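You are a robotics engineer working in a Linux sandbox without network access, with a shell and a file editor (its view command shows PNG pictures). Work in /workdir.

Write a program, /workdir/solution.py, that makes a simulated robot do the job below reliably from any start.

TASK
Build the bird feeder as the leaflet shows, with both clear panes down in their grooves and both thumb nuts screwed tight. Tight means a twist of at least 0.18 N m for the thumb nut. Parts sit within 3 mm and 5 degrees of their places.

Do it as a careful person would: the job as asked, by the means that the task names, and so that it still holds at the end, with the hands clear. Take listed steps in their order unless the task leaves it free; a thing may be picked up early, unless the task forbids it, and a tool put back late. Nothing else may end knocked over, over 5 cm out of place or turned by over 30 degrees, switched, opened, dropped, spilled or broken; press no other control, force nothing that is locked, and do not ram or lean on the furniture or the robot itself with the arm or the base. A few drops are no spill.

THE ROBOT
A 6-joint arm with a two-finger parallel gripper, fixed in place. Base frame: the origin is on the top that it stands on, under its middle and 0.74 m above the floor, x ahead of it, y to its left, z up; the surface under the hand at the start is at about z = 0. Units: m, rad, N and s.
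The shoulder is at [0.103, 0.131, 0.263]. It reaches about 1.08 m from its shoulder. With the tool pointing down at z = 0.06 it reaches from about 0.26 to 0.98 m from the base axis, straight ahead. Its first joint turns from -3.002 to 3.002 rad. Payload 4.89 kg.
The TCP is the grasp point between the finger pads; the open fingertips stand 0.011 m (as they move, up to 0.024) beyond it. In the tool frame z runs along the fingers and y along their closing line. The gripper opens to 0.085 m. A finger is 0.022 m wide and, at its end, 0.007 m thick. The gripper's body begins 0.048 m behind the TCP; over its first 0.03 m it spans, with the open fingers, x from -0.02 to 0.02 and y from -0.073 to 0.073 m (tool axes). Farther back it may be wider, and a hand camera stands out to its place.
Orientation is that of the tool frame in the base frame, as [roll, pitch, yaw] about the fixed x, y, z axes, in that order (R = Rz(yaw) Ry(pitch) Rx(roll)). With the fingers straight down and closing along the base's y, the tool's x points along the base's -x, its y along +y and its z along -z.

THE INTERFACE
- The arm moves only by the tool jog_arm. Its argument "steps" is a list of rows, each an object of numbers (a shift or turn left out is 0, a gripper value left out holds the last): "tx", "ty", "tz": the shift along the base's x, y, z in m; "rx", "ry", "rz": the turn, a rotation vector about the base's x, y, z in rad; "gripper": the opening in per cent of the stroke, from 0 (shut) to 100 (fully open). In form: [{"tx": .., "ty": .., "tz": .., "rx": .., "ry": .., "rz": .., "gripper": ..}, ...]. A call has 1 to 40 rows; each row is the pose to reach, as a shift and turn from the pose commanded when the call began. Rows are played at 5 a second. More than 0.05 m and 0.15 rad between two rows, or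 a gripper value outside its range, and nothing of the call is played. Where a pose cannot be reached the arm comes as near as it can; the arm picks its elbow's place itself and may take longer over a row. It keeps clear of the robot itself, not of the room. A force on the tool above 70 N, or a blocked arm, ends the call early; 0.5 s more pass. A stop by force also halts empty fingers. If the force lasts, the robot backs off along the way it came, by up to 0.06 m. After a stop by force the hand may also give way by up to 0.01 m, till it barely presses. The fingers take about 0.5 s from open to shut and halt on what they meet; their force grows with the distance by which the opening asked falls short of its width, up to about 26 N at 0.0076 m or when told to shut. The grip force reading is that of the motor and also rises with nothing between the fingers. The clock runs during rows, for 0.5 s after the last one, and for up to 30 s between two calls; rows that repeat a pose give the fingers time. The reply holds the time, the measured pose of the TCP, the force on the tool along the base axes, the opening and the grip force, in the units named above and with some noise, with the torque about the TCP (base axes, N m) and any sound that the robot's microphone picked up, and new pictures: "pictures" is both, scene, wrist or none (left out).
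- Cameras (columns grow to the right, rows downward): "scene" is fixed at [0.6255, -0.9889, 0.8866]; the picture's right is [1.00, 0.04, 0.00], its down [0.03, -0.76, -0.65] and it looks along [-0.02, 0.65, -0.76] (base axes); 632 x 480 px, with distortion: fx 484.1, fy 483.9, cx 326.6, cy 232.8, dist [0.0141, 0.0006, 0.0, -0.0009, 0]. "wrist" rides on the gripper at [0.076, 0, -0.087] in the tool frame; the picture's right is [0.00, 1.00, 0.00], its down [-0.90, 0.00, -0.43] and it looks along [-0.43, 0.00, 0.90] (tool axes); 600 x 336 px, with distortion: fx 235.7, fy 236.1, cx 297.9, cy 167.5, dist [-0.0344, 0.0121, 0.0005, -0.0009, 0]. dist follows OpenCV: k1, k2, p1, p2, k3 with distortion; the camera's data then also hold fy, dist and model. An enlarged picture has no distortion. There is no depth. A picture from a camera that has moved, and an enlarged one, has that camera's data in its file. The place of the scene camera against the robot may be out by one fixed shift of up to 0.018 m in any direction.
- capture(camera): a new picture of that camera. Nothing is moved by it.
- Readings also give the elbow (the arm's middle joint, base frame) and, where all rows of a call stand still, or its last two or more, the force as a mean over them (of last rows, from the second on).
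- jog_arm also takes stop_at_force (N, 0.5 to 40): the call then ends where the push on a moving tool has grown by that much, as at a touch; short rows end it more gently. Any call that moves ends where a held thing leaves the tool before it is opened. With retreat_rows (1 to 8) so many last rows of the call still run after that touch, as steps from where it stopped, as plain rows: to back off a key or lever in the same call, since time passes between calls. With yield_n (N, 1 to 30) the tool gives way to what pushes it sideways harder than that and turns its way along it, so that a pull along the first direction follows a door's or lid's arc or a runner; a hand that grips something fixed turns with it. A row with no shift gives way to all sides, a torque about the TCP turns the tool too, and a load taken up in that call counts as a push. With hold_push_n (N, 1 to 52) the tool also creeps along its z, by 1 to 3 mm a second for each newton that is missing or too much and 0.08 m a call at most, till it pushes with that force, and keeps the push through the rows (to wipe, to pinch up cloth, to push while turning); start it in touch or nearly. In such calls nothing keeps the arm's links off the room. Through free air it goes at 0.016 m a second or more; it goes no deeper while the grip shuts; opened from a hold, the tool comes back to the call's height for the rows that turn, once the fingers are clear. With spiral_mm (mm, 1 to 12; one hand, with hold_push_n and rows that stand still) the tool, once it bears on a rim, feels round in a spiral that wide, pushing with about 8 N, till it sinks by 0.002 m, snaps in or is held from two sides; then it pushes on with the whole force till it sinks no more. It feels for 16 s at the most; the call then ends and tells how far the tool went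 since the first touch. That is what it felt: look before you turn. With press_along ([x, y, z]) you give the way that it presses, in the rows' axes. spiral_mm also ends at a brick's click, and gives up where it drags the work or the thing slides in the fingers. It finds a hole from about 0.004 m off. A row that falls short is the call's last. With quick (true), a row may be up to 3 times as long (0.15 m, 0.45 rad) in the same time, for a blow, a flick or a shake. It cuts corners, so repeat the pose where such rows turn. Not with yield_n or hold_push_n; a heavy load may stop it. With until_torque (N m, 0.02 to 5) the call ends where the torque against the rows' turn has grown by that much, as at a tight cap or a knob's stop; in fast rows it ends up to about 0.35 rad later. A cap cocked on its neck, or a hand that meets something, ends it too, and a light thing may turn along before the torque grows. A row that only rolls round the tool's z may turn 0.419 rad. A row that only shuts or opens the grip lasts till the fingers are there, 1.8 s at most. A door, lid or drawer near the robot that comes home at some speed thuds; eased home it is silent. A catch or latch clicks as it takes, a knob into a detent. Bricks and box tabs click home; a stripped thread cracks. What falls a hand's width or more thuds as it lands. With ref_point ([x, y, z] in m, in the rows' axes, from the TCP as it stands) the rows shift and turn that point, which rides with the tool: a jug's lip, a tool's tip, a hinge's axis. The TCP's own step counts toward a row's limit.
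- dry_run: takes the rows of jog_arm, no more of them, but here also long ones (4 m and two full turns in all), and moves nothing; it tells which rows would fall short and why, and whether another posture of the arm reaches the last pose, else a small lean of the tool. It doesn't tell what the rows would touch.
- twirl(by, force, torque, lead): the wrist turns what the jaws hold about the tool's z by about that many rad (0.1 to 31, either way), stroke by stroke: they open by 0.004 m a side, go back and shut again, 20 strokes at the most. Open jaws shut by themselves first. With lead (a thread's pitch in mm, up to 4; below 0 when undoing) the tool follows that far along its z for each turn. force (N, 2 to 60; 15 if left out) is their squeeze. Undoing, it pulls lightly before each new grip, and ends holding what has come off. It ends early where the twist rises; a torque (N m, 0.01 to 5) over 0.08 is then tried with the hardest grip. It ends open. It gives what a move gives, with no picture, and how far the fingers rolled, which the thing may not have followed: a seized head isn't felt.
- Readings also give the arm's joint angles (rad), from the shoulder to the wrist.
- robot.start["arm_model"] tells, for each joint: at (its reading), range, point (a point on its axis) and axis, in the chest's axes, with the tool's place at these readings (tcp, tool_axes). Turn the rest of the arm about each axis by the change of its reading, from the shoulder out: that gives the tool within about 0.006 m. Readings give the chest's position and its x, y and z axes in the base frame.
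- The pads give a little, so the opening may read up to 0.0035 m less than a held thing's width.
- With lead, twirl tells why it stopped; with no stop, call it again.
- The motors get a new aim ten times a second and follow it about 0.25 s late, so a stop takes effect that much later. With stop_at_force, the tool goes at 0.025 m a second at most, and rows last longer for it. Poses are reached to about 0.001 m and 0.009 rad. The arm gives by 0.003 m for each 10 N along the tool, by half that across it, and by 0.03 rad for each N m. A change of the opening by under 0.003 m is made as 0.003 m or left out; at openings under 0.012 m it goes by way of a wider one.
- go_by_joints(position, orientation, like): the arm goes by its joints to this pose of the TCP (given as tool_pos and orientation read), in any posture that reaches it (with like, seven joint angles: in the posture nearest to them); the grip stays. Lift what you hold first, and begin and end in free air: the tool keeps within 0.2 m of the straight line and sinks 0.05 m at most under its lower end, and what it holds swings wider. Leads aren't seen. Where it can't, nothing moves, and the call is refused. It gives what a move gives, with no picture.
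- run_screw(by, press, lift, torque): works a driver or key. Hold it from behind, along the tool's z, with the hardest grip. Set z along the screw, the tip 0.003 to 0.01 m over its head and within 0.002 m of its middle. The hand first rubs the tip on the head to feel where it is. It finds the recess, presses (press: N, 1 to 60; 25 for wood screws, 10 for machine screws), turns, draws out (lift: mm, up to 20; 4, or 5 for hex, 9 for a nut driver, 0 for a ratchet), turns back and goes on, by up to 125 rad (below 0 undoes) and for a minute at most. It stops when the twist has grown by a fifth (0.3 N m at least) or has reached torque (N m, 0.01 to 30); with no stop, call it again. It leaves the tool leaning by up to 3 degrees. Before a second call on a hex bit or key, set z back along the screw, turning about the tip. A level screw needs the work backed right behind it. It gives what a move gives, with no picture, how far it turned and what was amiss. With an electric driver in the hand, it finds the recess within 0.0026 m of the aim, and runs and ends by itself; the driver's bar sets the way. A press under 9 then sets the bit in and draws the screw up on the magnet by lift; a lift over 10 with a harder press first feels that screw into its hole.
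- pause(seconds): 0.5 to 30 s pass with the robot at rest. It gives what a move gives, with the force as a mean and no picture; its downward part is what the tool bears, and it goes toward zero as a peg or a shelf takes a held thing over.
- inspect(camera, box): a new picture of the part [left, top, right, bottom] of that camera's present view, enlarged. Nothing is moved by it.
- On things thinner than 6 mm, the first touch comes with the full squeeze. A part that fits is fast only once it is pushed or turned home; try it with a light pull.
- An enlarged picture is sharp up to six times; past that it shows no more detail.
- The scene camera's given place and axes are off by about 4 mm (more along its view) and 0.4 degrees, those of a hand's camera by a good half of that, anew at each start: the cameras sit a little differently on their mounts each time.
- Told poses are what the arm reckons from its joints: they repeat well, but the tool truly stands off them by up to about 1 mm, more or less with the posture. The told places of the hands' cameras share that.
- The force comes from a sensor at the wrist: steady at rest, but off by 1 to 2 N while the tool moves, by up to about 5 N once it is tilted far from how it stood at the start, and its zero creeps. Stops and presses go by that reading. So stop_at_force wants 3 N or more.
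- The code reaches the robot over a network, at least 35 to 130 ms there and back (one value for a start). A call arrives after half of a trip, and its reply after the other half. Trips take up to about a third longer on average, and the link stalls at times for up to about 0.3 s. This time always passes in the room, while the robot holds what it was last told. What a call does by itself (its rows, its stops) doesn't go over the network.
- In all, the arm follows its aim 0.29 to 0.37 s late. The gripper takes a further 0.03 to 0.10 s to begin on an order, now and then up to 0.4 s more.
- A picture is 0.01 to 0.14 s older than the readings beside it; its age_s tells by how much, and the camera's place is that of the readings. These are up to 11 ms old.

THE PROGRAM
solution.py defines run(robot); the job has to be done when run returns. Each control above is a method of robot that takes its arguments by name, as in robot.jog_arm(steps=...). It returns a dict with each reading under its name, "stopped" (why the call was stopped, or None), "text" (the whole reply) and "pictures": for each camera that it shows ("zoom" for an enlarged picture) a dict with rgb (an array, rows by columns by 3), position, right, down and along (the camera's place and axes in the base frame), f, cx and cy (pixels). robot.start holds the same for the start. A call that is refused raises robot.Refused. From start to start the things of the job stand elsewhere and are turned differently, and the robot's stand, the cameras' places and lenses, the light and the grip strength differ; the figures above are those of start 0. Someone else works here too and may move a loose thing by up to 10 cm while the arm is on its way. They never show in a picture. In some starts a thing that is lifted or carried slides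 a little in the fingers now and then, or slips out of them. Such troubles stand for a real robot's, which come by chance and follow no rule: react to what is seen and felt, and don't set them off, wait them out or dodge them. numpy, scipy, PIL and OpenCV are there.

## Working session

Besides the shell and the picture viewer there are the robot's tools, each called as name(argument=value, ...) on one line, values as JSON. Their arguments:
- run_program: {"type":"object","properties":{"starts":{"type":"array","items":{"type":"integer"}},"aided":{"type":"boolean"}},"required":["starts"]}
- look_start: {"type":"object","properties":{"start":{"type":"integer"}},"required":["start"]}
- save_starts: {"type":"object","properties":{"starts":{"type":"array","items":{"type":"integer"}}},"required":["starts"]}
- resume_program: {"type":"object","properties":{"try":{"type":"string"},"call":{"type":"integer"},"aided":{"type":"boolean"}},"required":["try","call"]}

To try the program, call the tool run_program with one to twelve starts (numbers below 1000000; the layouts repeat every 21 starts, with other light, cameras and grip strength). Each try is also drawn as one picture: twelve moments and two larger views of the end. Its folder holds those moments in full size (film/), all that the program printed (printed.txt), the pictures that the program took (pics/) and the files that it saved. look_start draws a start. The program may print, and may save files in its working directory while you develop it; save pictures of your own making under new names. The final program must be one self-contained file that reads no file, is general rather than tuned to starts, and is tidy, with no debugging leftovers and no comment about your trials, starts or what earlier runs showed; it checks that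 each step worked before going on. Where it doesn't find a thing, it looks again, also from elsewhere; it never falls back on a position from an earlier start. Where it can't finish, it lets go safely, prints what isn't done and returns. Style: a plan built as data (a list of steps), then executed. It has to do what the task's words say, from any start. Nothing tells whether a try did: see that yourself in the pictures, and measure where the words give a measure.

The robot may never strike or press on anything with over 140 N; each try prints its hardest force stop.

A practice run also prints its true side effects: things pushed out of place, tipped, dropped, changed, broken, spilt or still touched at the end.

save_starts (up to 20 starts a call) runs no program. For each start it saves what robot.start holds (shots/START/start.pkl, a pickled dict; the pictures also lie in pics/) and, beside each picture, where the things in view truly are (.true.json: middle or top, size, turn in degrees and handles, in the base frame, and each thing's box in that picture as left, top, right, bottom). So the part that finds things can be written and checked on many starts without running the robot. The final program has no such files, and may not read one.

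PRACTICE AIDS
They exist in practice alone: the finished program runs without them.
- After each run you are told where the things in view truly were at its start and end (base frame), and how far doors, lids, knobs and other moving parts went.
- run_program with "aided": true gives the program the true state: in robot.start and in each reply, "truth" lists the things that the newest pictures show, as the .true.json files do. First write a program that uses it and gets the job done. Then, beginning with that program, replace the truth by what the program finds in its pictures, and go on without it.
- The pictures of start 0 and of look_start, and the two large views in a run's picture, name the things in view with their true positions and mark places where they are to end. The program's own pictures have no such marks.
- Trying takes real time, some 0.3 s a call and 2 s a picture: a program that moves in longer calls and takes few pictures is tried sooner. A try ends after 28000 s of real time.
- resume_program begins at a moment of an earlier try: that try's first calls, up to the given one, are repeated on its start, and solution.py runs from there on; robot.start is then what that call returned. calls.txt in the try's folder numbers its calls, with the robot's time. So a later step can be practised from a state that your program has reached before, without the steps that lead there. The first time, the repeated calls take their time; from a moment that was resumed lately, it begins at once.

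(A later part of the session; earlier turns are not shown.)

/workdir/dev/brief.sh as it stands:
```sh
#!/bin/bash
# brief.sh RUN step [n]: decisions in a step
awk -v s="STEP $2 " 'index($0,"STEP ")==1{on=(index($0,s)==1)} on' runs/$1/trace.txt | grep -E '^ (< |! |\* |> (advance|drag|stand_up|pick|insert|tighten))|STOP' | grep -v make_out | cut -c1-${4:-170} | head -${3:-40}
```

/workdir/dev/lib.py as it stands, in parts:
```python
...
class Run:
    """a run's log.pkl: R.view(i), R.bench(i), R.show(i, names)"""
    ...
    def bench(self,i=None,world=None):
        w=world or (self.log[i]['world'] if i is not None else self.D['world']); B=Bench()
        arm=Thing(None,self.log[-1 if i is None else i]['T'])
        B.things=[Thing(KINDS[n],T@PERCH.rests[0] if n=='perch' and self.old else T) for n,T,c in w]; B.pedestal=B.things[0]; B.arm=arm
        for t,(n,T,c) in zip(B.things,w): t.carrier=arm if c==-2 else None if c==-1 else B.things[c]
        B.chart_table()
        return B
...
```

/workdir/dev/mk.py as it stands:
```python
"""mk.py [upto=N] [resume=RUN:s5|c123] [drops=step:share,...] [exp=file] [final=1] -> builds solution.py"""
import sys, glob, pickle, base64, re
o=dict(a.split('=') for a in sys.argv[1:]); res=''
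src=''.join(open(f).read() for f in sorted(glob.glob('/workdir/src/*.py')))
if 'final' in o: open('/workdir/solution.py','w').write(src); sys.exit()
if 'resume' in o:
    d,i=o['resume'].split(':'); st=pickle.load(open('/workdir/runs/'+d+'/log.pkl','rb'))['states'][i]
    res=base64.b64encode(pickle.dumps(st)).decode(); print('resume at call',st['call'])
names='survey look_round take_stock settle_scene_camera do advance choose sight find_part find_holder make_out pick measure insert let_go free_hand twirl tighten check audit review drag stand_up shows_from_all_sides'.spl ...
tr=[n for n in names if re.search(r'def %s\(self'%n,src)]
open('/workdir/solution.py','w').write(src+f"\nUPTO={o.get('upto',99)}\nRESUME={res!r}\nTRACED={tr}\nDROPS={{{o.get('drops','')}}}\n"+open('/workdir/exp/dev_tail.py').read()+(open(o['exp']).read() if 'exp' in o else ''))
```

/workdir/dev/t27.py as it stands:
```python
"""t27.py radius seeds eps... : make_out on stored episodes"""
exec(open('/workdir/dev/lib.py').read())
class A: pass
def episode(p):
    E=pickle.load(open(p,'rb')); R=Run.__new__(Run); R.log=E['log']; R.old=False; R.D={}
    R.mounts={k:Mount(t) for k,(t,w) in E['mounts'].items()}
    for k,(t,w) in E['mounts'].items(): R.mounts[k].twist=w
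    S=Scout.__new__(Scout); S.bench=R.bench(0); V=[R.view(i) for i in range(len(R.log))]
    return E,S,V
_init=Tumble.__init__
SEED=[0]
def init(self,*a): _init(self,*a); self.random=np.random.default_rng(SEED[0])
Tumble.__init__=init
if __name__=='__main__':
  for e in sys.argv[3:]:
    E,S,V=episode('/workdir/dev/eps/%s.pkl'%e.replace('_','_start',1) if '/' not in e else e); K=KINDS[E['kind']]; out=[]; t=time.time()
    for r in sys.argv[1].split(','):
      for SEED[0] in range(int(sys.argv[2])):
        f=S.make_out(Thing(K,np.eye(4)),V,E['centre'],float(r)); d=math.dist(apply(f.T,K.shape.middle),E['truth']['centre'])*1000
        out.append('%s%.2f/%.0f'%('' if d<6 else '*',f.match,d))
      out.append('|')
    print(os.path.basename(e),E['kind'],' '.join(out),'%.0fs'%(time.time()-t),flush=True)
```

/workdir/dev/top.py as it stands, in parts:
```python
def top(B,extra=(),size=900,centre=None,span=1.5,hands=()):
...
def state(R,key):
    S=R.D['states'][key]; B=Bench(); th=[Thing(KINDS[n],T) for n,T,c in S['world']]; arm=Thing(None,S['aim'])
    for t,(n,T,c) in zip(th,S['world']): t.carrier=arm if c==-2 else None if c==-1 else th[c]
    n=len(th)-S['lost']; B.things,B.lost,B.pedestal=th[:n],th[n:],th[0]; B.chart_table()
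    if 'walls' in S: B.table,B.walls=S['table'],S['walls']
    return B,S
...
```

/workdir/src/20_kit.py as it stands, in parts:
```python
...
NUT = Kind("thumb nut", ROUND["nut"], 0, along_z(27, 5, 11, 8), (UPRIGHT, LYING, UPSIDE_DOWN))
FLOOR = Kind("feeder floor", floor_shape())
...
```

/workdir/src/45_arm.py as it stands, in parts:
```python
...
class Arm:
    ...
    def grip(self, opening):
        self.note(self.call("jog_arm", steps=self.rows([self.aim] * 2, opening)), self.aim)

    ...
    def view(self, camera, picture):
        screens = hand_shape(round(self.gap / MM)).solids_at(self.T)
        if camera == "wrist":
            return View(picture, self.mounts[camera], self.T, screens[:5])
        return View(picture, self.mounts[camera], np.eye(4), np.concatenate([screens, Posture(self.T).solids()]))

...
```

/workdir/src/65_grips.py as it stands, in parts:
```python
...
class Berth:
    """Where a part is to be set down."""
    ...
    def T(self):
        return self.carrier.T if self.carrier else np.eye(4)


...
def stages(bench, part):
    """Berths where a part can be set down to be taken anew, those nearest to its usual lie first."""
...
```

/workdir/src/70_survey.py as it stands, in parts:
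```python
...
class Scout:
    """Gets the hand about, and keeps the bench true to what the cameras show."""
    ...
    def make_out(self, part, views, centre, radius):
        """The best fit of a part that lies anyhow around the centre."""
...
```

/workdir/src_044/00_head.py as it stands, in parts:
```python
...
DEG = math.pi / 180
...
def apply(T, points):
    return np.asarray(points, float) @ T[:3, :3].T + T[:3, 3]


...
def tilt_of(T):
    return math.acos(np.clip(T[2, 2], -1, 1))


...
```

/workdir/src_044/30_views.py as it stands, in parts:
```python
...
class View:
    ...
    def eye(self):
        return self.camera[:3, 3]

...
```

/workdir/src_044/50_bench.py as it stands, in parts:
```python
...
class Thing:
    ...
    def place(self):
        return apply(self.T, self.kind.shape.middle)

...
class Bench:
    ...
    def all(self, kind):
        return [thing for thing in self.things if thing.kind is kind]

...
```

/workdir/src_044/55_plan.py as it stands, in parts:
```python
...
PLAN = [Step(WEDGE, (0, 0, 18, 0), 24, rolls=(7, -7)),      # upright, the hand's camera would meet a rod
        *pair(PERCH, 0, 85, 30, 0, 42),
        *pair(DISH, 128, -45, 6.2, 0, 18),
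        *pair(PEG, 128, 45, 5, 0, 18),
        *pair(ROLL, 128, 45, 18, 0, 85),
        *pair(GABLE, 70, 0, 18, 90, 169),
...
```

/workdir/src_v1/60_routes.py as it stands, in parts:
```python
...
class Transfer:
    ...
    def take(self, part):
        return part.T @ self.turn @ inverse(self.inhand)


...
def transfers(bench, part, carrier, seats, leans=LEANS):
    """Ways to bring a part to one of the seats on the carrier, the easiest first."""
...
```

```bash
cd /workdir; ls dev/eps | tr '\n' ' '; cat > dev/t53.py <<'EOF'
exec(open('/workdir/dev/t27.py').read().split("if __name__")[0])
R=Run('044_start1025'); S=Scout.__new__(Scout); S.bench=R.bench(175); V=[R.view(i) for i in range(175,182)]
for SEED[0] in range(4):
    f=S.make_out(Thing(NUT,np.eye(4)),V,np.array([.51,.7235,.02]),.14); print(round(f.match,2),apply(f.T,NUT.shape.middle)*1000,tilt_of(f.T)/DEG)
EOF
python3 dev/t53.py
```

```text
021_start21_51.pkl 021_start23_162.pkl 021_start24_43.pkl 021_start25_175.pkl 021_start27_164.pkl 021_start27_205.pkl 021_start30_144.pkl 021_start30_51.pkl 021_start33_182.pkl 021_start34_100.pkl 021_start34_152.pkl 021_start38_154.pkl 022_start30_0.pkl 022_start30_7.pkl 024_start22_16.pkl 024_start22_43.pkl 024_start35_16.pkl 024_start35_26.pkl 024_start35_45.pkl 025_start47_145.pkl 025_start47_15.pkl 025_start47_195.pkl 025_start51_78.pkl 025_start53_258.pkl 025_start53_306.pkl 025_start53_94.pkl 025_start58_15.pkl 026_start28_117.pkl 026_start28_43.pkl 026_start28_71.pkl 026_start32_51.pkl 026_start42_103.pkl 026_start42_147.pkl 026_start42_87.pkl 026_start44_141.pkl 026_start48_180.pkl 026_start52_156.pkl 026_start53_139.pkl 026_start53_15.pkl 026_start60_79.pkl 029_start63_16.pkl 029_start65_120.pkl 029_start65_143.pkl 029_start65_16.pkl 029_start65_243.pkl 029_start66_134.pkl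 029_start66_157.pkl 029_start66_16.pkl 029_start66_60.pkl 029_start67_121.pkl 029_start67_162.pkl 029_start67_217.pkl 029_start67_25.pkl 029_start67_57.pkl 029_start68_156.pkl 029_start68_215.pkl 029_start68_292.pkl 029_start68_52.pkl 029_start68_88.pkl 029_start69_139.pkl 029_start69_155.pkl 029_start69_16.pkl 029_start69_209.pkl 029_start69_48.pkl 029_start69_98.pkl 029_start70_124.pkl 029_start70_16.pkl 029_start70_33.pkl 029_start70_66.pkl 029_start70_92.pkl 029_start71_108.pkl 029_start71_158.pkl 029_start71_199.pkl 029_start71_222.pkl 029_start71_25.pkl 029_start72_155.pkl 029_start72_16.pkl 029_start72_171.pkl 029_start72_204.pkl 029_start72_228.pkl 029_start72_243.pkl 029_start72_256.pkl 029_start72_75.pkl 029_start73_134.pkl 029_start73_15.pkl 029_start73_151.pkl 029_start73_179.pkl 029_start73_269.pkl 029_start73_70.pkl 029_start74_112.pkl 029_start74_135.pkl 029_start74_158.pkl 029_start74_211.pkl 029_start74_225.pkl 029_start74_244.pkl 029_start74_301.pkl 029_start74_317.pkl 029_start75_130.pkl 029_start75_16.pkl 029_start75_210.pkl 029_start75_39.pkl 029_start75_89.pkl 0.71 [516.25 765.55   8.36] 177.26763336069672
0.71 [516.26 765.52   8.41] 177.35533791166804
0.71 [516.21 765.53   8.28] 177.02711885360858
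0.72 [516.23 765.54   8.31] 177.07498271910725
```

```bash
cd /workdir; python3 dev/mk.py resume=044_start1025:c440; (nohup python3 dev/t27.py 0.14 1 dev/eps/*.pkl > dev/t27_new.txt 2>&1 &)
```

```text
resume at call 440
```

resume_program(try="044_start1025", call=440, aided=true)

```text
start 1025: the program ran to its end; ended at 1649 s after 550 calls; force stops 0; side effects: none; picture: runs/045_start1025/film.png
truly, at the start (base frame, m): feeder floor middle [0.255, 0.544, 0.085], turned 44.0 degrees; gable middle [0.055, 0.329, 0.061], turned -67.0 degrees; hopper pane middle [0.089, 0.247, 0.044], turned 23.0 degrees; perch middle [0.431, 0.423, 0.02], turned 37.0 degrees; suet peg middle [0.562, 0.539, 0.045], turned 76.0 degrees; suet roll middle [0.661, 0.645, 0.023], turned 150.0 degrees; water dish middle [0.258, 0.229, 0.017], turned -93.0 degrees; sealing washer middle [0.64, 0.717, 0.005], turned 91.0 degrees; gable middle [0.033, 0.381, 0.061], turned -67.0 degrees; hopper pane middle [0.074, 0.284, 0.044], turned 23.0 degrees; perch middle [0.404, 0.458, 0.02], turned 37.0 degrees; suet peg middle [0.515, 0.551, 0.045], turned 76.0 degrees; suet roll middle [0.503, 0.674, 0.023], turned 107.0 degrees; water dish middle [0.198, 0.149, 0.017], turned 18.0 degrees; sealing washer middle [0.468, 0.618, 0.005], turned 110.0 degrees; seed wedge middle [0.363, 0.32, 0.013], turned -36.0 degrees
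truly, at the end (base frame, m): feeder floor middle [0.255, 0.544, 0.085], turned 44.0 degrees; gable middle [0.204, 0.495, 0.073], turned 44.0 degrees; perch middle [0.314, 0.484, 0.036], turned 44.0 degrees; suet peg middle [0.194, 0.422, 0.046], turned 95.0 degrees; suet roll middle [0.195, 0.422, 0.041], turned 175.0 degrees; water dish middle [0.377, 0.6, 0.023], turned -71.0 degrees; sealing washer middle [0.204, 0.494, 0.153], turned 115.0 degrees; gable middle [0.304, 0.593, 0.073], turned -136.0 degrees; perch middle [0.196, 0.604, 0.036], turned 44.0 degrees; suet roll middle [0.314, 0.665, 0.041], turned 123.0 degrees; water dish middle [0.131, 0.486, 0.023], turned 100.0 degrees; sealing washer middle [0.304, 0.592, 0.153], turned 117.0 degrees; feeder roof middle [0.255, 0.544, 0.119], turned 44.0 degrees; thumb nut middle [-0.104, 0.52, 0.014], turned 0.0 degrees; thumb nut middle [0.686, 0.775, 0.008], turned 77.0 degrees; leaflet middle [0.101, 0.744, 0.133], turned 48.0 degrees
Stopped: the thumb nut can't be put in its place
left [16, 17] t=1649
```

```bash
cd /workdir; ls runs/045_start1025; head -c 9000 runs/045_start1025/trace.txt | cut -c1-200 | head -5; bash dev/brief.sh 045_start1025 16 90 170; cat runs/045_start1025/printed.txt | head -30
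```

```text
calls.txt
film
film.png
log.pkl
pics
printed.txt
solution.py
trace.txt
STEP 16 thumb nut call 440 t=0
 > advance thumb nut thumb nut c440
 > find_part thumb nut 
   #442 jog_arm n=8  d=[-34.9 -55.9 175. ] t=755 at [475.  667.4 230.4] F=[-0.4  0.1 -1. ] tq=[-0.03, -0.03, 0.02] gap=85.2 g=0 
   #443 pic 0 wrist 
 > advance thumb nut thumb nut c440
 < found [516.2 765.8  15.2] [-174.59, 43.81, 0.0] 
 > advance thumb nut thumb nut c464
 < choose cost 8.1 pinch (0, 0, 8) lean 60 open 43 berth table
 > pick thumb nut  
 > insert  
   #481 jog_arm n=11 stop_a=6 d=[ -0.    0.1 -15. ] t=860 at [-103.9  504.6   29.3] F=[-1.7  0.8 -0.9] tq=[0.07, -0.21, -0.11] gap=26.8 g=43 STOP stopped in row 10 (touch
 > advance thumb nut thumb nut c483
 < choose cost 0.2 pinch (0, 0, 11) lean 0 open 43 berth table
 > pick thumb nut  
 > insert  
   #499 jog_arm n=11 stop_a=6 d=[  0.  -0. -15.] t=889 at [-106.9  521.6   33.1] F=[-0.1  0.   0.7] tq=[-0.04, -0.01, 0.03] gap=26.4 g=43 STOP stopped in row 10 (touch)
 > advance thumb nut thumb nut c501
 < choose cost 0.2 pinch (0, 0, 11) lean 0 open 43 berth table
 > pick thumb nut  
 > insert  
   #517 jog_arm n=11 stop_a=6 d=[  0.  -0. -15.] t=917 at [-104.   523.5   32.7] F=[-0.3  0.   0.4] tq=[0.0, -0.01, 0.03] gap=26.4 g=43 STOP stopped in row 10 (touch)
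 > advance thumb nut thumb nut c519
 < choose cost 0.2 pinch (0, 0, 11) lean 0 open 43 berth table
 > pick thumb nut  
 > insert  
   #535 jog_arm n=11 stop_a=6 d=[ -0.   -0.1 -15. ] t=946 at [-107.   521.6   32.9] F=[-0.3  0.   0.7] tq=[-0.02, -0.03, 0.03] gap=26.8 g=42 STOP stopped in row 10 (touch
 > advance thumb nut thumb nut c537
 < choose cost 0.2 pinch (0, 0, 11) lean 0 open 43 berth table
 > pick thumb nut  
 > insert  
   #553 jog_arm n=11 stop_a=6 d=[ -0.   0. -15.] t=974 at [-104.   524.    32.6] F=[-0.6  0.   0.7] tq=[-0.02, -0.06, 0.04] gap=26.8 g=43 STOP stopped in row 10 (touch)
 > advance thumb nut thumb nut c555
 < choose cost 0.2 pinch (0, 0, 11) lean 0 open 43 berth table
 > pick thumb nut  
 > insert  
   #571 jog_arm n=11 stop_a=6 d=[  0.   0. -15.] t=1002 at [-106.7  521.7   32.6] F=[-0.4  0.  -0.4] tq=[-0.01, -0.05, 0.05] gap=26.8 g=43 STOP stopped in row 10 (touch)
 > advance thumb nut thumb nut c573
 < choose cost 0.2 pinch (0, 0, 11) lean 0 open 43 berth table
 > pick thumb nut  
 > insert  
   #589 jog_arm n=11 stop_a=6 d=[ -0.  -0. -15.] t=1030 at [-103.9  523.2   32.8] F=[ 0.1 -0.1  0.3] tq=[-0.01, 0.01, 0.03] gap=26.8 g=43 STOP stopped in row 10 (touch)
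 > advance thumb nut thumb nut c591
 < choose cost 0.2 pinch (0, 0, 11) lean 0 open 43 berth table
 > pick thumb nut  
 > insert  
   #607 jog_arm n=11 stop_a=6 d=[  0.  -0. -15.] t=1058 at [-106.4  522.3   33.3] F=[-0.9  0.3  0.3] tq=[-0.03, -0.1, 0.04] gap=26.8 g=42 STOP stopped in row 10 (touch)
 > advance thumb nut thumb nut c609
 < choose cost 0.2 pinch (0, 0, 11) lean 0 open 43 berth table
 > pick thumb nut  
 > insert  
   #625 jog_arm n=11 stop_a=6 d=[  0.    0.1 -15. ] t=1086 at [-103.7  522.8   33.1] F=[-0.4  0.8  0.1] tq=[-0.12, -0.03, 0.04] gap=26.8 g=43 STOP stopped in row 10 (touc
 > advance thumb nut thumb nut c627
 < choose cost 0.2 pinch (0, 0, 11) lean 0 open 43 berth table
 > pick thumb nut  
 > insert  
   #643 jog_arm n=11 stop_a=6 d=[  0.1  -0.  -15. ] t=1114 at [-107.7  522.4   33.3] F=[-0.3  0.3 -0.5] tq=[-0.05, -0.09, 0.05] gap=26.8 g=42 STOP stopped in row 10 (touc
 > advance thumb nut thumb nut c645
 < choose cost 0.2 pinch (0, 0, 11) lean 0 open 43 berth table
 > pick thumb nut  
 > insert  
   #661 jog_arm n=11 stop_a=6 d=[ -0.    0.  -14.9] t=1141 at [-103.8  523.3   33.5] F=[-0.1  0.2  0. ] tq=[-0.07, -0.01, 0.05] gap=26.8 g=43 STOP stopped in row 10 (touc
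 > advance thumb nut thumb nut c663
 < choose cost 0.2 pinch (0, 0, 11) lean 0 open 43 berth table
 > pick thumb nut  
 > insert  
   #679 jog_arm n=11 stop_a=6 d=[  0.   0. -15.] t=1169 at [-106.8  521.8   33.4] F=[0.4 0.4 0.2] tq=[-0.08, 0.07, 0.04] gap=26.8 g=43 STOP stopped in row 10 (touch)
 > advance thumb nut thumb nut c681
 < choose cost 0.2 pinch (0, 0, 11) lean 0 open 43 berth table
 > pick thumb nut  
 > insert  
   #697 jog_arm n=11 stop_a=6 d=[ -0.1   0.  -15. ] t=1198 at [-103.7  523.    32.4] F=[-0.6  0.5  0.2] tq=[-0.08, -0.08, 0.04] gap=26.8 g=42 STOP stopped in row 10 (touc
 > advance thumb nut thumb nut c699
 < choose cost 0.2 pinch (0, 0, 11) lean 0 open 43 berth table
 > pick thumb nut  
 > insert  
   #715 jog_arm n=11 stop_a=6 d=[  0.    0.1 -15. ] t=1225 at [-106.9  521.9   32.5] F=[-0.5  0.5  0.2] tq=[-0.08, -0.06, 0.04] gap=26.8 g=43 STOP stopped in row 8 (touch
 > advance thumb nut thumb nut c717
 < choose cost 0.2 pinch (0, 0, 11) lean 0 open 43 berth table
 > pick thumb nut  
 > insert  
   #733 jog_arm n=11 stop_a=6 d=[  0.1   0.  -15. ] t=1252 at [-104.1  523.9   32.7] F=[-0.5  0.7  0.7] tq=[-0.13, -0.05, 0.02] gap=26.8 g=43 STOP stopped in row 9 (touch
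 > advance thumb nut thumb nut c735
 < choose cost 0.2 pinch (0, 0, 11) lean 0 open 43 berth table
 > pick thumb nut  
 > insert  
   #751 jog_arm n=11 stop_a=6 d=[  0.1   0.  -15. ] t=1280 at [-106.9  521.7   33.2] F=[-0.5  0.2  0.2] tq=[-0.02, -0.08, 0.04] gap=26.8 g=43 STOP stopped in row 10 (touc
 > advance thumb nut thumb nut c753
 < choose cost 0.2 pinch (0, 0, 11) lean 0 open 43 berth table
 > pick thumb nut  
 > insert  
   #769 jog_arm n=11 stop_a=6 d=[  0.   0. -15.] t=1308 at [-103.7  522.8   32.6] F=[-0.7  0.2  0.6] tq=[-0.02, -0.09, 0.04] gap=26.8 g=42 STOP stopped in row 10 (touch)
 > advance thumb nut thumb nut c771
 < choose cost 0.2 pinch (0, 0, 11) lean 0 open 43 berth table
 > pick thumb nut  
Stopped: the thumb nut can't be put in its place
left [16, 17] t=1649
```

```bash
cd /workdir; cat src/65_grips.py src/67_shifts.py; wc -l dev/t27_new.txt; grep '\*' dev/t27_new.txt
```

```text
# ---------------------------------------------------------------- grips

@dataclass(eq=False)
class Grip:
    tool: np.ndarray        # the tool in the part's frame
    pinch: Pinch
    cost: float = 0.0

    @property
    def width(self):
        return self.pinch.width * MM

    @property
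    def graze(self):
        """The least room for the fingertips; under a thin part they may touch."""
        return min(0.8, self.pinch.depth - 2.1) * MM


@cache
def grips(kind):
    """The hand at every angle about each of the kind's pinches, with the middle or a corner of the pads on it."""
    found = []
    for rank, pinch in enumerate(kind.pinches):
        shallow = min(pinch.depth, 3)
        bites = [(0, pinch.depth, 0), (0, (pinch.depth + shallow) / 2, 0.8)][:1 + (pinch.depth > 5)]
        bites += [(k * (11 - shallow * 5 / 3), shallow, 1.6) for k in (1, -1)]
        for axis in np.outer((1, -1) if kind.turns else (1,), unit(pinch.axis)):
            down = unit(np.cross(axis, (1, 0, 0)))
            axes = np.column_stack([np.cross(axis, down), axis, down])
            for angle in np.arange(48) * 7.5 * DEG:
                H = pose(np.multiply(pinch.point, MM), rot(axis * angle) @ axes)
                found += [Grip(H @ pose((-x * MM, 0, depth * MM - tip_of(pinch.width * MM))), pinch,
                               cost + (rank > 0) * 1.5 + rank * 0.2) for x, depth, cost in bites]
    return found


@dataclass
class Berth:
    """Where a part is to be set down."""
    carrier: Thing          # None for the table
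    seats: list             # poses on the carrier, any of which will do
    travel: float = 0.0     # how far it sinks into what guides it

    @property
    def T(self):
        return self.carrier.T if self.carrier else np.eye(4)


@dataclass
class Stance:
    """The hand at a part."""
    cost: float
    index: int              # which of the part's like poses the grip is laid out in
    opening: float
    way: np.ndarray         # the direction from which the hand comes


@dataclass
class Transfer:
    """How a part is taken and set down."""
    grip: Grip
    turn: np.ndarray        # turns the part's frame into the one that the grip is laid out in
    pick: Stance
    berth: Berth
    seat: np.ndarray
    put: Stance

    @property
    def cost(self):
        return self.grip.cost + self.pick.cost + self.put.cost

    def take(self, part):
        return part.T @ self.turn @ self.grip.tool

    @property
    def hover(self):
        return shifted(self.berth.T @ self.seat @ self.grip.tool, UP * (self.berth.travel + HOVER))


def efforts(grip, frames, kind):
    """How awkwardly the hand would lean with the part at each of the frames; endless where it can't."""
    up = frames[:, 2] @ grip.tool
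    tilt, cant = np.arccos(np.clip(-up[:, 2], -1, 1)), np.arcsin(np.minimum(abs(up[:, 1]), 1))
    lowest = np.min(up[:, :3] @ fingertips(grip.width).T, 1) + up[:, 3]
    fine = (tilt < 72 * DEG) & (cant < (65 if kind.turns else 25) * DEG) & (lowest > grip.graze)
    return np.where(fine, tilt / (20 * DEG) + cant / (8 * DEG), np.inf)


def stance(bench, kind, grip, frames, without=(), slanting=False):
    """The best way for the hand to stand at a part that is at one of the frames, or None."""
    tools, effort, best = frames @ grip.tool, efforts(grip, frames, kind), None
    postures = {i: Posture(tools[i]) for i in np.flatnonzero(effort < np.inf)}
    for least, i in sorted((effort[i] + posture.strain(), i) for i, posture in postures.items() if posture)[:30]:
        if best and least > best.cost - 0.3:
            break
        T = tools[i]
        if bench.room(apply(T, fingertips(grip.width)), 0.0, without) < grip.graze:
            continue
        for narrow, play in enumerate((16 * MM, 9 * MM)):
            gap = min(grip.width + play, STROKE)
            near = bench.hand_room(T, gap, without)
            for slant, way in enumerate([UP] + [-T[:3, 2]] * slanting):
                room = near
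                for back in (0.015, 0.035, 0.06):
                    room = room > 2 * MM and min(room, bench.hand_room(shifted(T, way * back), gap, without))
                cost = least + 0.8 * max(6 - room / MM, 0) + narrow + slant
                if room > 2 * MM and (not best or cost < best.cost):
                    best = Stance(cost, i, gap, way)
                if room > 6 * MM:
                    break
            if room > 6 * MM:
                break
    return best


def transfers(bench, part, berth):
    """Ways to bring a part to the berth, the easiest first."""
    kind, ready = part.kind, []
    turns = turns_of(kind, part.T)
    seats = np.concatenate([seat @ turns_of(kind, seat) for seat in berth.seats])
    here, there = part.T @ turns, berth.T @ seats
    bounds = [(grip.cost + efforts(grip, here, kind).min(), grip) for grip in grips(kind)]
    bounds = [(bound + efforts(grip, there, kind).min(), grip) for bound, grip in bounds if bound < np.inf]
    for bound, grip in sorted((pair for pair in bounds if pair[0] < np.inf), key=lambda pair: pair[0]):
        ready.sort(key=lambda transfer: transfer.cost)
        while ready and ready[0].cost < bound + 1:
            yield ready.pop(0)
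        pick = stance(bench, kind, grip, here, slanting=not part.carrier)
        put = pick and stance(bench, kind, grip, there, (part,))
        if put:
            ready.append(Transfer(grip, turns[pick.index], pick, berth, seats[put.index], put))
    yield from sorted(ready, key=lambda transfer: transfer.cost)


def clearings(bench, part, most=3):
    """Free places on the table that are handy for the arm."""
    relief = Relief(bench.but([part]))
    places = square(relief.HALF * relief.CELL - 1e-9, relief.CELL)
    room = np.minimum(ndimage.distance_transform_edt(relief.heights == 0) * relief.CELL, bench.inland(places) + 15 * MM)
    worth = np.minimum(room, 0.1) - 0.15 * abs(np.linalg.norm((places - PIVOT)[..., :2], axis=-1) - 0.55)
    worth -= 0.04 * np.linalg.norm(places - part.place, axis=-1) + (room < 0.8 * part.kind.shape.radius + 12 * MM)
    for _ in range(most):
        best = np.unravel_index(worth.argmax(), worth.shape)
        if worth[best] > -0.5:
            yield places[best]
        worth -= np.linalg.norm(places - places[best], axis=-1) < 0.08


def stages(bench, part):
    """Berths where a part can be set down to be taken anew, those nearest to its usual lie first."""
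    kind, places = part.kind, list(clearings(bench, part))

    def new(T):
        return (math.dist(apply(T, kind.shape.middle)[:2], part.place[:2]) > 0.03
                or apart(kind.nearest(T, part.T), part.T)[1] > 50 * DEG)

    for rank, rest in enumerate(kind.rests):
        if rank < kind.propped:
            yield from (Berth(holder, [T @ rest], 20 * MM) for holder, T in bench.vacancies(part)
                        if new(holder.T @ T @ rest))
            continue
        for place in places:
            yaws = np.arange(12 if kind.turns or abs(rest[2, 2]) < 0.9 else 1) * 30 * DEG
            seats = [flat(*place, yaw) @ rest for yaw in yaws]
            seats = [T for T in seats if new(T) and bench.room(apply(T, kind.shape.skin), 0.0, (part,)) > 8 * MM]
            if seats:
                yield Berth(None, seats)


# ---------------------------------------------------------------- parts that no grip reaches

def toward(place, shift):
    return flat(*place, math.atan2(shift[1], shift[0]))


def hollow(part):
    """Whether the fingertips can hook into the part from above; on others they press."""
    return part.kind is DISH and part.T[2, 2] > 0.9


def drags(bench, part, untried):
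    """Ways to slide a part to a roomier or handier place: the shut hand's pose on its top, and the hand's shift."""
    relief, still, skin = Relief(bench.but([part])), np.zeros(3), part.skin
    taken = relief.heights > skin[:, 2].min() + 3 * MM
    room = (ndimage.distance_transform_edt(~taken) - ndimage.distance_transform_edt(taken)) * relief.CELL
    dip, play = (6 * MM, 12 * MM) if hollow(part) else (0.0, 0.0)
    top = skin[skin[:, 2] > skin[:, 2].max() - 2 * MM].mean(0) - UP * dip

    def spare(shift):
        return min(room[relief.cells(skin + shift)].min(), bench.inland(part.place + shift) + 20 * MM)

    def worth(shift):
        awkward = max(abs(math.hypot(*(part.place + shift - PIVOT)[:2]) - 0.58) - 0.22, 0)
        return min(spare(shift), 0.08) - awkward - 0.1 * np.linalg.norm(shift)

    def free(H, steps):
        return all(bench.hand_room(shifted(H, step), 0.0, (part,)) > 2 * MM for step in steps)

    shifts = [heading(angle * DEG) * far * MM for angle in range(0, 360, 15) for far in (15, 30, 50, 80, 120)]
    shifts = [shift for shift in shifts if worth(shift) > worth(still) and untried(toward(part.place, shift))
              and min(spare(shift * share) for share in np.linspace(0.1, 1, 10)) >= min(spare(still), 8 * MM)]
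    shifts = [shift + unit(shift) * play for shift in sorted(shifts, key=worth, reverse=True)]
    for short, lean, side in product((0, 7 * MM, 7 * MM + dip), (0, 15, 30, 38, 45, 52, 60), (1, -1)):
        hands = [hand(still, facing * DEG, side * lean * DEG) for facing in range(0, 360, 8)]
        corner = (11 * MM * np.sign(side * lean), 0, tip_of(0))
        hands = [shifted(H, top - short * unit(H[:3, 2] * [1, 1, 0]) - apply(H, corner)) for H in hands]
        for H in sorted(filter(Posture, hands), key=lambda H: Posture(H).strain()):
            if free(H, np.outer((0, 0.03, 0.07), -H[:3, 2])):
                for shift in shifts:
                    if free(H, [*np.linspace(shift, shift / 5, 5), shift + UP * 0.04]):
                        yield H, shift
                        break
102 dev/t27_new.txt
026_start42_147.pkl pane *0.82/15 | 8s
029_start74_244.pkl pane *0.68/12 | 27s
```

```bash
cd /workdir; cat > dev/t54.py <<'EOF'
exec(open('/workdir/dev/lib.py').read())
R=Run('045_start1025')
print(list(R.D['states'])[:8])
for key in ('c464','c483','c501','c519'):
    B,S=state(R,key)
    part=min(B.all(NUT),key=lambda t:t.place[0]); step=PLAN[16]
    print(key,part.place*1000,'axis',part.T[:3,2],'tried',len(S.get('tried',[])))
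    for n,berth in enumerate(chain([Berth(B.all(FLOOR)[0],step.settings,step.travel)],stages(B,part))):
        t=time.time(); tr=list(islice(transfers(B,part,berth),3))
        print('  ',n,(berth.T@berth.seats[0])[:3,3]*1000,'z-axis %.1f'%berth.seats[0][2,2],[(round(x.cost,1),x.grip.pinch.point,round(tilt_of(x.take(part))/DEG),round(tilt_of(x.hover)/DEG)) for x in tr],'%.0fs'%(time.time()-t))
        if n>4: break
B,S=state(R,'c483')
cv2.imwrite('dev/o.png',top(B))
EOF
python3 dev/t54.py; sed -n 1,200p src/45_arm.py; cat src/60_routes.py
```

```text
['s16', 'c440', 'c464', 'c483', 'c501', 'c519', 'c537', 'c555']
c464 [516.2  765.77   7.6 ] axis [-0.  0. -1.] tried 0
   0 [304.14 591.76 164.3 ] z-axis 1.0 [] 0s
   1 [-104.  520.    0.] z-axis 1.0 [] 0s
   2 [492. 676.   0.] z-axis 1.0 [] 0s
   3 [312. 320.   0.] z-axis 1.0 [] 0s
   4 [-111.6  520.    13.5] z-axis 0.0 [(np.float64(8.1), (0, 0, 8), 120, 150), (np.float64(10.4), (0, 0, 8), 112, 158)] 0s
   5 [484.4 676.   13.5] z-axis 0.0 [(np.float64(8.1), (0, 0, 8), 120, 150), (np.float64(10.4), (0, 0, 8), 112, 158)] 0s
c483 [-104.07  519.46   14.1 ] axis [0. 1. 0.] tried 0
   0 [304.14 591.76 164.3 ] z-axis 1.0 [] 0s
   1 [-104.  520.    0.] z-axis 1.0 [] 0s
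   2 [-40. 468.   0.] z-axis 1.0 [] 0s
   3 [312. 320.   0.] z-axis 1.0 [] 0s
   4 [-111.6  520.    13.5] z-axis 0.0 [(np.float64(0.2), (0, 0, 11), 180, 180), (np.float64(0.9), (0, 0, 11), 173, 173), (np.float64(1.0), (0, 0, 11), 172, 172)] 0s
   5 [-47.6 468.   13.5] z-axis 0.0 [(np.float64(0.0), (0, 0, 11), 180, 180), (np.float64(0.8), (0, 0, 11), 173, 173), (np.float64(0.8), (0, 0, 11), 172, 172)] 0s
c501 [-104.07  520.1    13.26] axis [-0.86  0.5  -0.  ] tried 0
   0 [304.14 591.76 164.3 ] z-axis 1.0 [] 0s
   1 [-104.  520.    0.] z-axis 1.0 [] 0s
   2 [-40. 468.   0.] z-axis 1.0 [] 0s
   3 [312. 320.   0.] z-axis 1.0 [] 0s
   4 [-111.6  520.    13.5] z-axis 0.0 [(np.float64(0.2), (0, 0, 11), 180, 180), (np.float64(1.2), (0, 0, 11), 173, 172), (np.float64(1.0), (0, 0, 11), 173, 172)] 0s
   5 [-47.6 468.   13.5] z-axis 0.0 [(np.float64(0.2), (0, 0, 11), 180, 180), (np.float64(1.2), (0, 0, 11), 173, 172), (np.float64(1.0), (0, 0, 11), 173, 172)] 0s
c519 [-103.99  520.09   13.55] axis [-0.  1.  0.] tried 0
   0 [304.14 591.76 164.3 ] z-axis 1.0 [] 0s
   1 [-104.  520.    0.] z-axis 1.0 [] 0s
   2 [-40. 468.   0.] z-axis 1.0 [] 0s
   3 [312. 320.   0.] z-axis 1.0 [] 0s
   4 [-111.6  520.    13.5] z-axis 0.0 [(np.float64(0.2), (0, 0, 11), 180, 180), (np.float64(0.9), (0, 0, 11), 173, 173), (np.float64(1.0), (0, 0, 11), 172, 172)] 0s
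   5 [-47.6 468.   13.5] z-axis 0.0 [(np.float64(0.0), (0, 0, 11), 180, 180), (np.float64(0.8), (0, 0, 11), 173, 173), (np.float64(0.8), (0, 0, 11), 172, 172)] 0s


# ---------------------------------------------------------------- moving and looking

class Arm:
    """Drives the robot and keeps its latest readings."""

    def __init__(self, robot):
        self.robot = robot
        pictures = self.note(robot.start)["pictures"]
        self.mounts = {"wrist": Mount(inverse(self.T) @ told_place(pictures["wrist"])),
                       "scene": Mount(told_place(pictures["scene"]))}
        self.overview = self.view("scene", pictures["scene"])

    def call(self, control, **arguments):
        try:
            return getattr(self.robot, control)(**arguments)
        except self.robot.Refused as refusal:
            raise Trouble(f"{control} was refused: {refusal}") from refusal

    def note(self, reply, aim=None):
        """Takes in a reply. Rows count from the commanded pose, which is tracked through the readings."""
        self.T = pose(reply["tool_pos"], Rotation.from_euler("xyz", reply["orientation"]).as_matrix())
        self.gap, self.stopped = reply["finger_gap"], reply["stopped"]
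        self.force, self.torque = np.array(reply["contact_force"]), np.array(reply["wrist_torque"])
        distance, angle = (0, 0) if aim is None else apart(aim, self.T)
        short, load = distance > 6 * MM or angle > 3 * DEG, np.linalg.norm(self.force)
        if aim is None or self.stopped or short and (load < 7 or "out of reach" in reply["text"]):
            self.aim, self.moves = self.T, 1
        elif apart(aim, self.aim)[0] > 3 * MM and load < 4:
            self.moves += 1
            self.aim = between(aim, self.T, max(1 / self.moves, 0.12))
        else:
            self.aim = aim
        self.stopped = self.stopped or short and "it fell short of its aim"
        return reply

    def rows(self, poses, opening=None):
        names = ("tx", "ty", "tz", "rx", "ry", "rz")
        grip = {} if opening is None else {"gripper": float(np.clip(100 * opening / STROKE, 0, 100))}
        rows, last = [], np.zeros(3)
        for T in poses:
            turn = rotvec(T[:3, :3] @ self.aim[:3, :3].T)
            last = min((turn, turn - 2 * math.pi * unit(turn)), key=lambda way: math.dist(way, last))
            rows.append({**dict(zip(names, map(float, (*T[:3, 3] - self.aim[:3, 3], *last)))), **grip})
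        return rows

    def reaches(self, poses):
        """Whether the robot itself finds the poses in reach."""
        return not self.call("dry_run", steps=self.rows(thinned(poses, 40))).get("would fall short")

    def move(self, *poses, opening=None, step=0.045, **options):
        """Goes through the poses in straight pieces. Returns whether it got there unstopped."""
        path = [T for A, B in zip((self.aim,) + poses, poses) for T in straight(A, B, step)]
        path.append(path[-1])
        while path:
            count = next((i for i, T in enumerate(path) if i == 38 or apart(self.aim, T)[1] > 2.8), len(path))
            part, path = path[:count], path[count:]
            self.note(self.call("jog_arm", steps=self.rows(part, opening), **options), part[-1])
            if self.stopped:
                return False
            path = path and straight(self.aim, path[0]) + path[1:]
        return True

    def grip(self, opening):
        self.note(self.call("jog_arm", steps=self.rows([self.aim] * 2, opening)), self.aim)

    def press(self, push, poses, **options):
        """Keeps up a downward push while going through the poses."""
        self.note(self.call("jog_arm", steps=self.rows(poses), hold_push_n=push, press_along=[0.0, 0.0, -1.0],
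                            **options))

    def view(self, camera, picture):
        screens = hand_shape(round(self.gap / MM)).solids_at(self.T)
        if camera == "wrist":
            return View(picture, self.mounts[camera], self.T, screens[:5])
        return View(picture, self.mounts[camera], np.eye(4), np.concatenate([screens, Posture(self.T).solids()]))

    def look(self, camera="wrist"):
        return self.view(camera, self.call("capture", camera=camera)["pictures"][camera])

    def look_closer(self, points, wide=None):
        """An enlarged view of these points: in the present wide wrist view, or else by the scene camera."""
        camera, wide = ("wrist", wide) if wide else ("scene", self.overview)
        pixels = np.clip(wide.project(points)[0], 0, wide.size)
        half = wide.size / 2 * np.clip((np.ptp(pixels, axis=0) / wide.size).max() * 1.15, 1 / 6, 0.9)
        middle = np.clip((pixels.min(0) + pixels.max(0)) / 2, half, wide.size - half)
        box = [int(v) for v in (*(middle - half), *(middle + half))]
        return self.view(camera, self.call("inspect", camera=camera, box=box)["pictures"]["zoom"])

    def look_twice(self, points):
        """A wide wrist view and an enlarged one of the points."""
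        wide = self.look()
        return [wide, self.look_closer(points, wide)]


# ---------------------------------------------------------------- ways for the hand

HOVER = 27 * MM             # the least room under a carried part, which may slide down in the fingers


def within_reach(T):
    """T, drawn in or pushed out just so far that the arm can stand there."""
    out = unit((T[:3, 3] - PIVOT) * [1, 1, 0])
    out *= 1 if Posture(T).spare <= 0 else -1
    return next((U for U in (shifted(T, out * far) for far in np.arange(0, 0.25, 0.005)) if Posture(U)), T)


def sweep(A, B, step, bulge, timing):
    """Poses round the robot from A to B, with the last joint turning the way that is open to it.

    The way bows aside by `bulge`; the hand turns between the two shares of it that `timing` gives.
    """
    ends, leans = [], []
    for T in (A, B):
        stance, out = Posture(T), T[:3, 3] - PIVOT
        about = stance.swing - stance.roll
        facing = about + wrap(math.atan2(-T[0, 1], T[1, 1]) - about)
        ends.append(np.array([math.atan2(out[1], out[0]), math.hypot(*out[:2]), facing]))
        leans.append(pose(turn=rot(-UP * facing) @ T[:3, :3]))
    change, aside = ends[1] - ends[0], unit(np.cross(UP, B[:3, 3] - A[:3, 3]))
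    length = math.hypot(change[0] * max(ends[0][1], ends[1][1]), change[1], math.pi * bulge)
    turning = max(abs(change[2]), apart(*leans)[1]) / (timing[1] - timing[0])
    for share in np.linspace(0, 1, int(max(length / step, turning / 0.12)) + 2):
        (angle, radius, _), turned = ends[0] + change * share, np.interp(share, timing, (0, 1))
        place = PIVOT * [1, 1, 0] + heading(angle) * radius + aside * bulge * math.sin(math.pi * share)
        yield flat(*place, ends[0][2] + change[2] * turned) @ between(*leans, turned)


def routes(bench, A, B, gap, part=None, inhand=None, lowest=0.0):
    """Clear ways from A to B. A part is carried as low as may be, and over the table."""
    without, step = ((part,), 15 * MM) if part else ((), 35 * MM)
    relief = Relief(bench.but(without), 16 * MM if part else 28 * MM)
    load = apply(inhand, part.kind.shape.skin) if part else np.zeros((0, 3))
    body = np.vstack([hand_shape(round(gap / MM)).skin, load])
    slide = apply(A, load)[:, 2].max() - apply(A, fingertips(gap))[:, 2].min() if part else 0.0
    clearance = np.clip(slide + 6 * MM, HOVER, 40 * MM)

    def profile(bulge, timing, lowest):
        poses = list(sweep(A, B, step, bulge, timing))
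        for _ in range(3):
            need = np.array([max(T[2, 3] + relief.sunk(apply(T, body)) + clearance, lowest) for T in poses])
            need[[0, -1]] = np.maximum(need[[0, -1]], (A[2, 3], B[2, 3]))
            along = np.cumsum([math.dist(T[:2, 3], U[:2, 3]) for T, U in zip(poses[:1] + poses, poses)])
            heights = np.max(need - 1.5 * abs(along - along[:, None]), 1)
            poses = [within_reach(at_height(T, height)) for T, height in zip(poses, heights)]
        return [A, *poses, B]

    def cost(path):
        risks = [apply(T, load)[:, 2].min() + 0.04 + 2 * max(0.04 - bench.inland(apply(T, load).mean(0)), 0)
                 for T in path]
        return sum((a + b) * (apart(T, U)[0] + 0.03 * apart(T, U)[1])
                   for a, b, T, U in zip(risks, risks[1:], path, path[1:]))

    def clear(path):
        poses = [T for U, V in zip(path, path[1:]) for T in straight(U, V, 0.03)]
        rolls = [Posture(T).roll for T in [A] + poses]
        tight = min(bench.hand_room(T, gap, without) for T in (A, B))
        return abs(np.diff(rolls)).max() < 1 and all(bench.hand_room(T, gap, without) > min(1 * MM, tight - 1 * MM)
                                                     and Posture(T) for T in poses)

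    if part:
        styles = [(bulge, timing) for bulge in (0, 0.06, -0.06, 0.12, -0.12) for timing in ((0, 1), (0.35, 0.9))]
        yield from filter(clear, sorted((profile(*style, lowest) for style in styles), key=cost)[:5])
    for height, bulge in ((0, 0), (0, 0.08), (0, -0.08), (0.26, 0), (0.33, 0)):
        yield from filter(clear, [profile(bulge, (0, 1), max(lowest, height))])
```

```bash
cd /workdir; cat dev/t44.py; cat runs/019_start2/printed.txt | tail -5; grep -n "60 s\|sleep\|process_time" src/*.py dev/mk.py dev/*.txt | head; diff <(cat src_044/*.py) <(cat src/*.py) | wc -l; cat dev/t27_new.txt | awk '{print $NF}' | sort -n | tail -3
```

```text
exec(open('/workdir/dev/lib.py').read())
rng=np.random.default_rng(int(sys.argv[1])); c=[0,0,0,0]; bad=[]
for s in map(int,sys.argv[2:]):
    B=world_bench(s); F=B.all(FLOOR)[0]; step=PLAN[3]
    for part in B.all(DISH):
        T0=part.T
        if math.hypot(*(part.place-PIVOT)[:2])>.3: continue
        for k in range(25):
            part.put(T0)
            if not scatter(B,part,rng,5*MM): continue
            c[0]+=1
            if math.hypot(*(part.place-PIVOT)[:2])>.22: continue
            t=next(transfers(B,part,Berth(F,step.settings,step.travel)),None)
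            u=t or next((t for b in stages(B,part) for t in transfers(B,part,b)),None)
            t0=time.time(); w=u or next(drags(B,part,lambda T:True),None)
            c[1]+=not t; c[2]+=not u; c[3]+=not w
            if not u: bad.append((s,part.T)); print(s,'r=%.3f'%math.hypot(*(part.place-PIVOT)[:2]),(part.place[:2]*1000).round(),w and ('lean %.0f'%(180-tilt_of(w[0])/DEG),(w[1]*1000).round()),'%.1fs'%(time.time()-t0),flush=True)
        part.put(T0)
print(c); pickle.dump(bad,open(f'/workdir/dev/bad{sys.argv[1]}.pkl','wb'))
41
38s
39s
39s
```

```bash
cd /workdir; ls runs/019_start2; tail -3 runs/019_start2/calls.txt | cut -c1-200; cat runs/019_start2/trace.txt 2>/dev/null | tail -5 | cut -c1-200; grep -rn "60" dev/mk.py | head -3; sed -n 1,200p dev/mk.py | head -60; ls dev/*.py | tr '\n' ' '
```

```text
calls.txt
film.png
printed.txt
solution.py
trace.txt
26 29.8 s capture
27 59.9 s capture
28 60.0 s inspect
   (cpu 38 s)
   #27 pic 11 scene 
   #28 pic 12 scene zoom
 > settle_scene_camera  
   fit[settle_scene_camera] group m=0.84 n=13619 moved [ 0.  0. -0.] [-0.0, 0.0, 0.0]
"""mk.py [upto=N] [resume=RUN:s5|c123] [drops=step:share,...] [exp=file] [final=1] -> builds solution.py"""
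import sys, glob, pickle, base64, re
o=dict(a.split('=') for a in sys.argv[1:]); res=''
src=''.join(open(f).read() for f in sorted(glob.glob('/workdir/src/*.py')))
if 'final' in o: open('/workdir/solution.py','w').write(src); sys.exit()
if 'resume' in o:
    d,i=o['resume'].split(':'); st=pickle.load(open('/workdir/runs/'+d+'/log.pkl','rb'))['states'][i]
    res=base64.b64encode(pickle.dumps(st)).decode(); print('resume at call',st['call'])
names='survey look_round take_stock settle_scene_camera do advance choose sight find_part find_holder make_out pick measure insert let_go free_hand twirl tighten check audit review drag stand_up shows_from_all_sides'.split()
tr=[n for n in names if re.search(r'def %s\(self'%n,src)]
open('/workdir/solution.py','w').write(src+f"\nUPTO={o.get('upto',99)}\nRESUME={res!r}\nTRACED={tr}\nDROPS={{{o.get('drops','')}}}\n"+open('/workdir/exp/dev_tail.py').read()+(open(o['exp']).read() if 'exp' in o else ''))
dev/c1.py dev/c2.py dev/cases.py dev/d1.py dev/f1.py dev/f2.py dev/f3.py dev/f4.py dev/f5.py dev/lib.py dev/m1.py dev/m2.py dev/m3.py dev/mk.py dev/mont.py dev/moved.py dev/o2.py dev/ortho.py dev/p1.py dev/show.py dev/stat.py dev/sub.py dev/sum.py dev/sv.py dev/t1.py dev/t10.py dev/t11.py dev/t12.py dev/t13.py dev/t14.py dev/t15.py dev/t16.py dev/t17.py dev/t18.py dev/t19.py dev/t2.py dev/t20.py dev/t21.py dev/t22.py dev/t23.py dev/t24.py dev/t25.py dev/t26.py dev/t27.py dev/t28.py dev/t29.py dev/t3.py dev/t30.py dev/t31.py dev/t32.py dev/t33.py dev/t34.py dev/t35.py dev/t4.py dev/t40.py dev/t41.py dev/t42.py dev/t43.py dev/t44.py dev/t45.py dev/t46.py dev/t47.py dev/t48.py dev/t49.py dev/t5.py dev/t50.py dev/t51.py dev/t52.py dev/t53.py dev/t54.py dev/t6.py dev/t7.py dev/t8.py dev/t9.py dev/top.py dev/v.py dev/worlds.py 
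```

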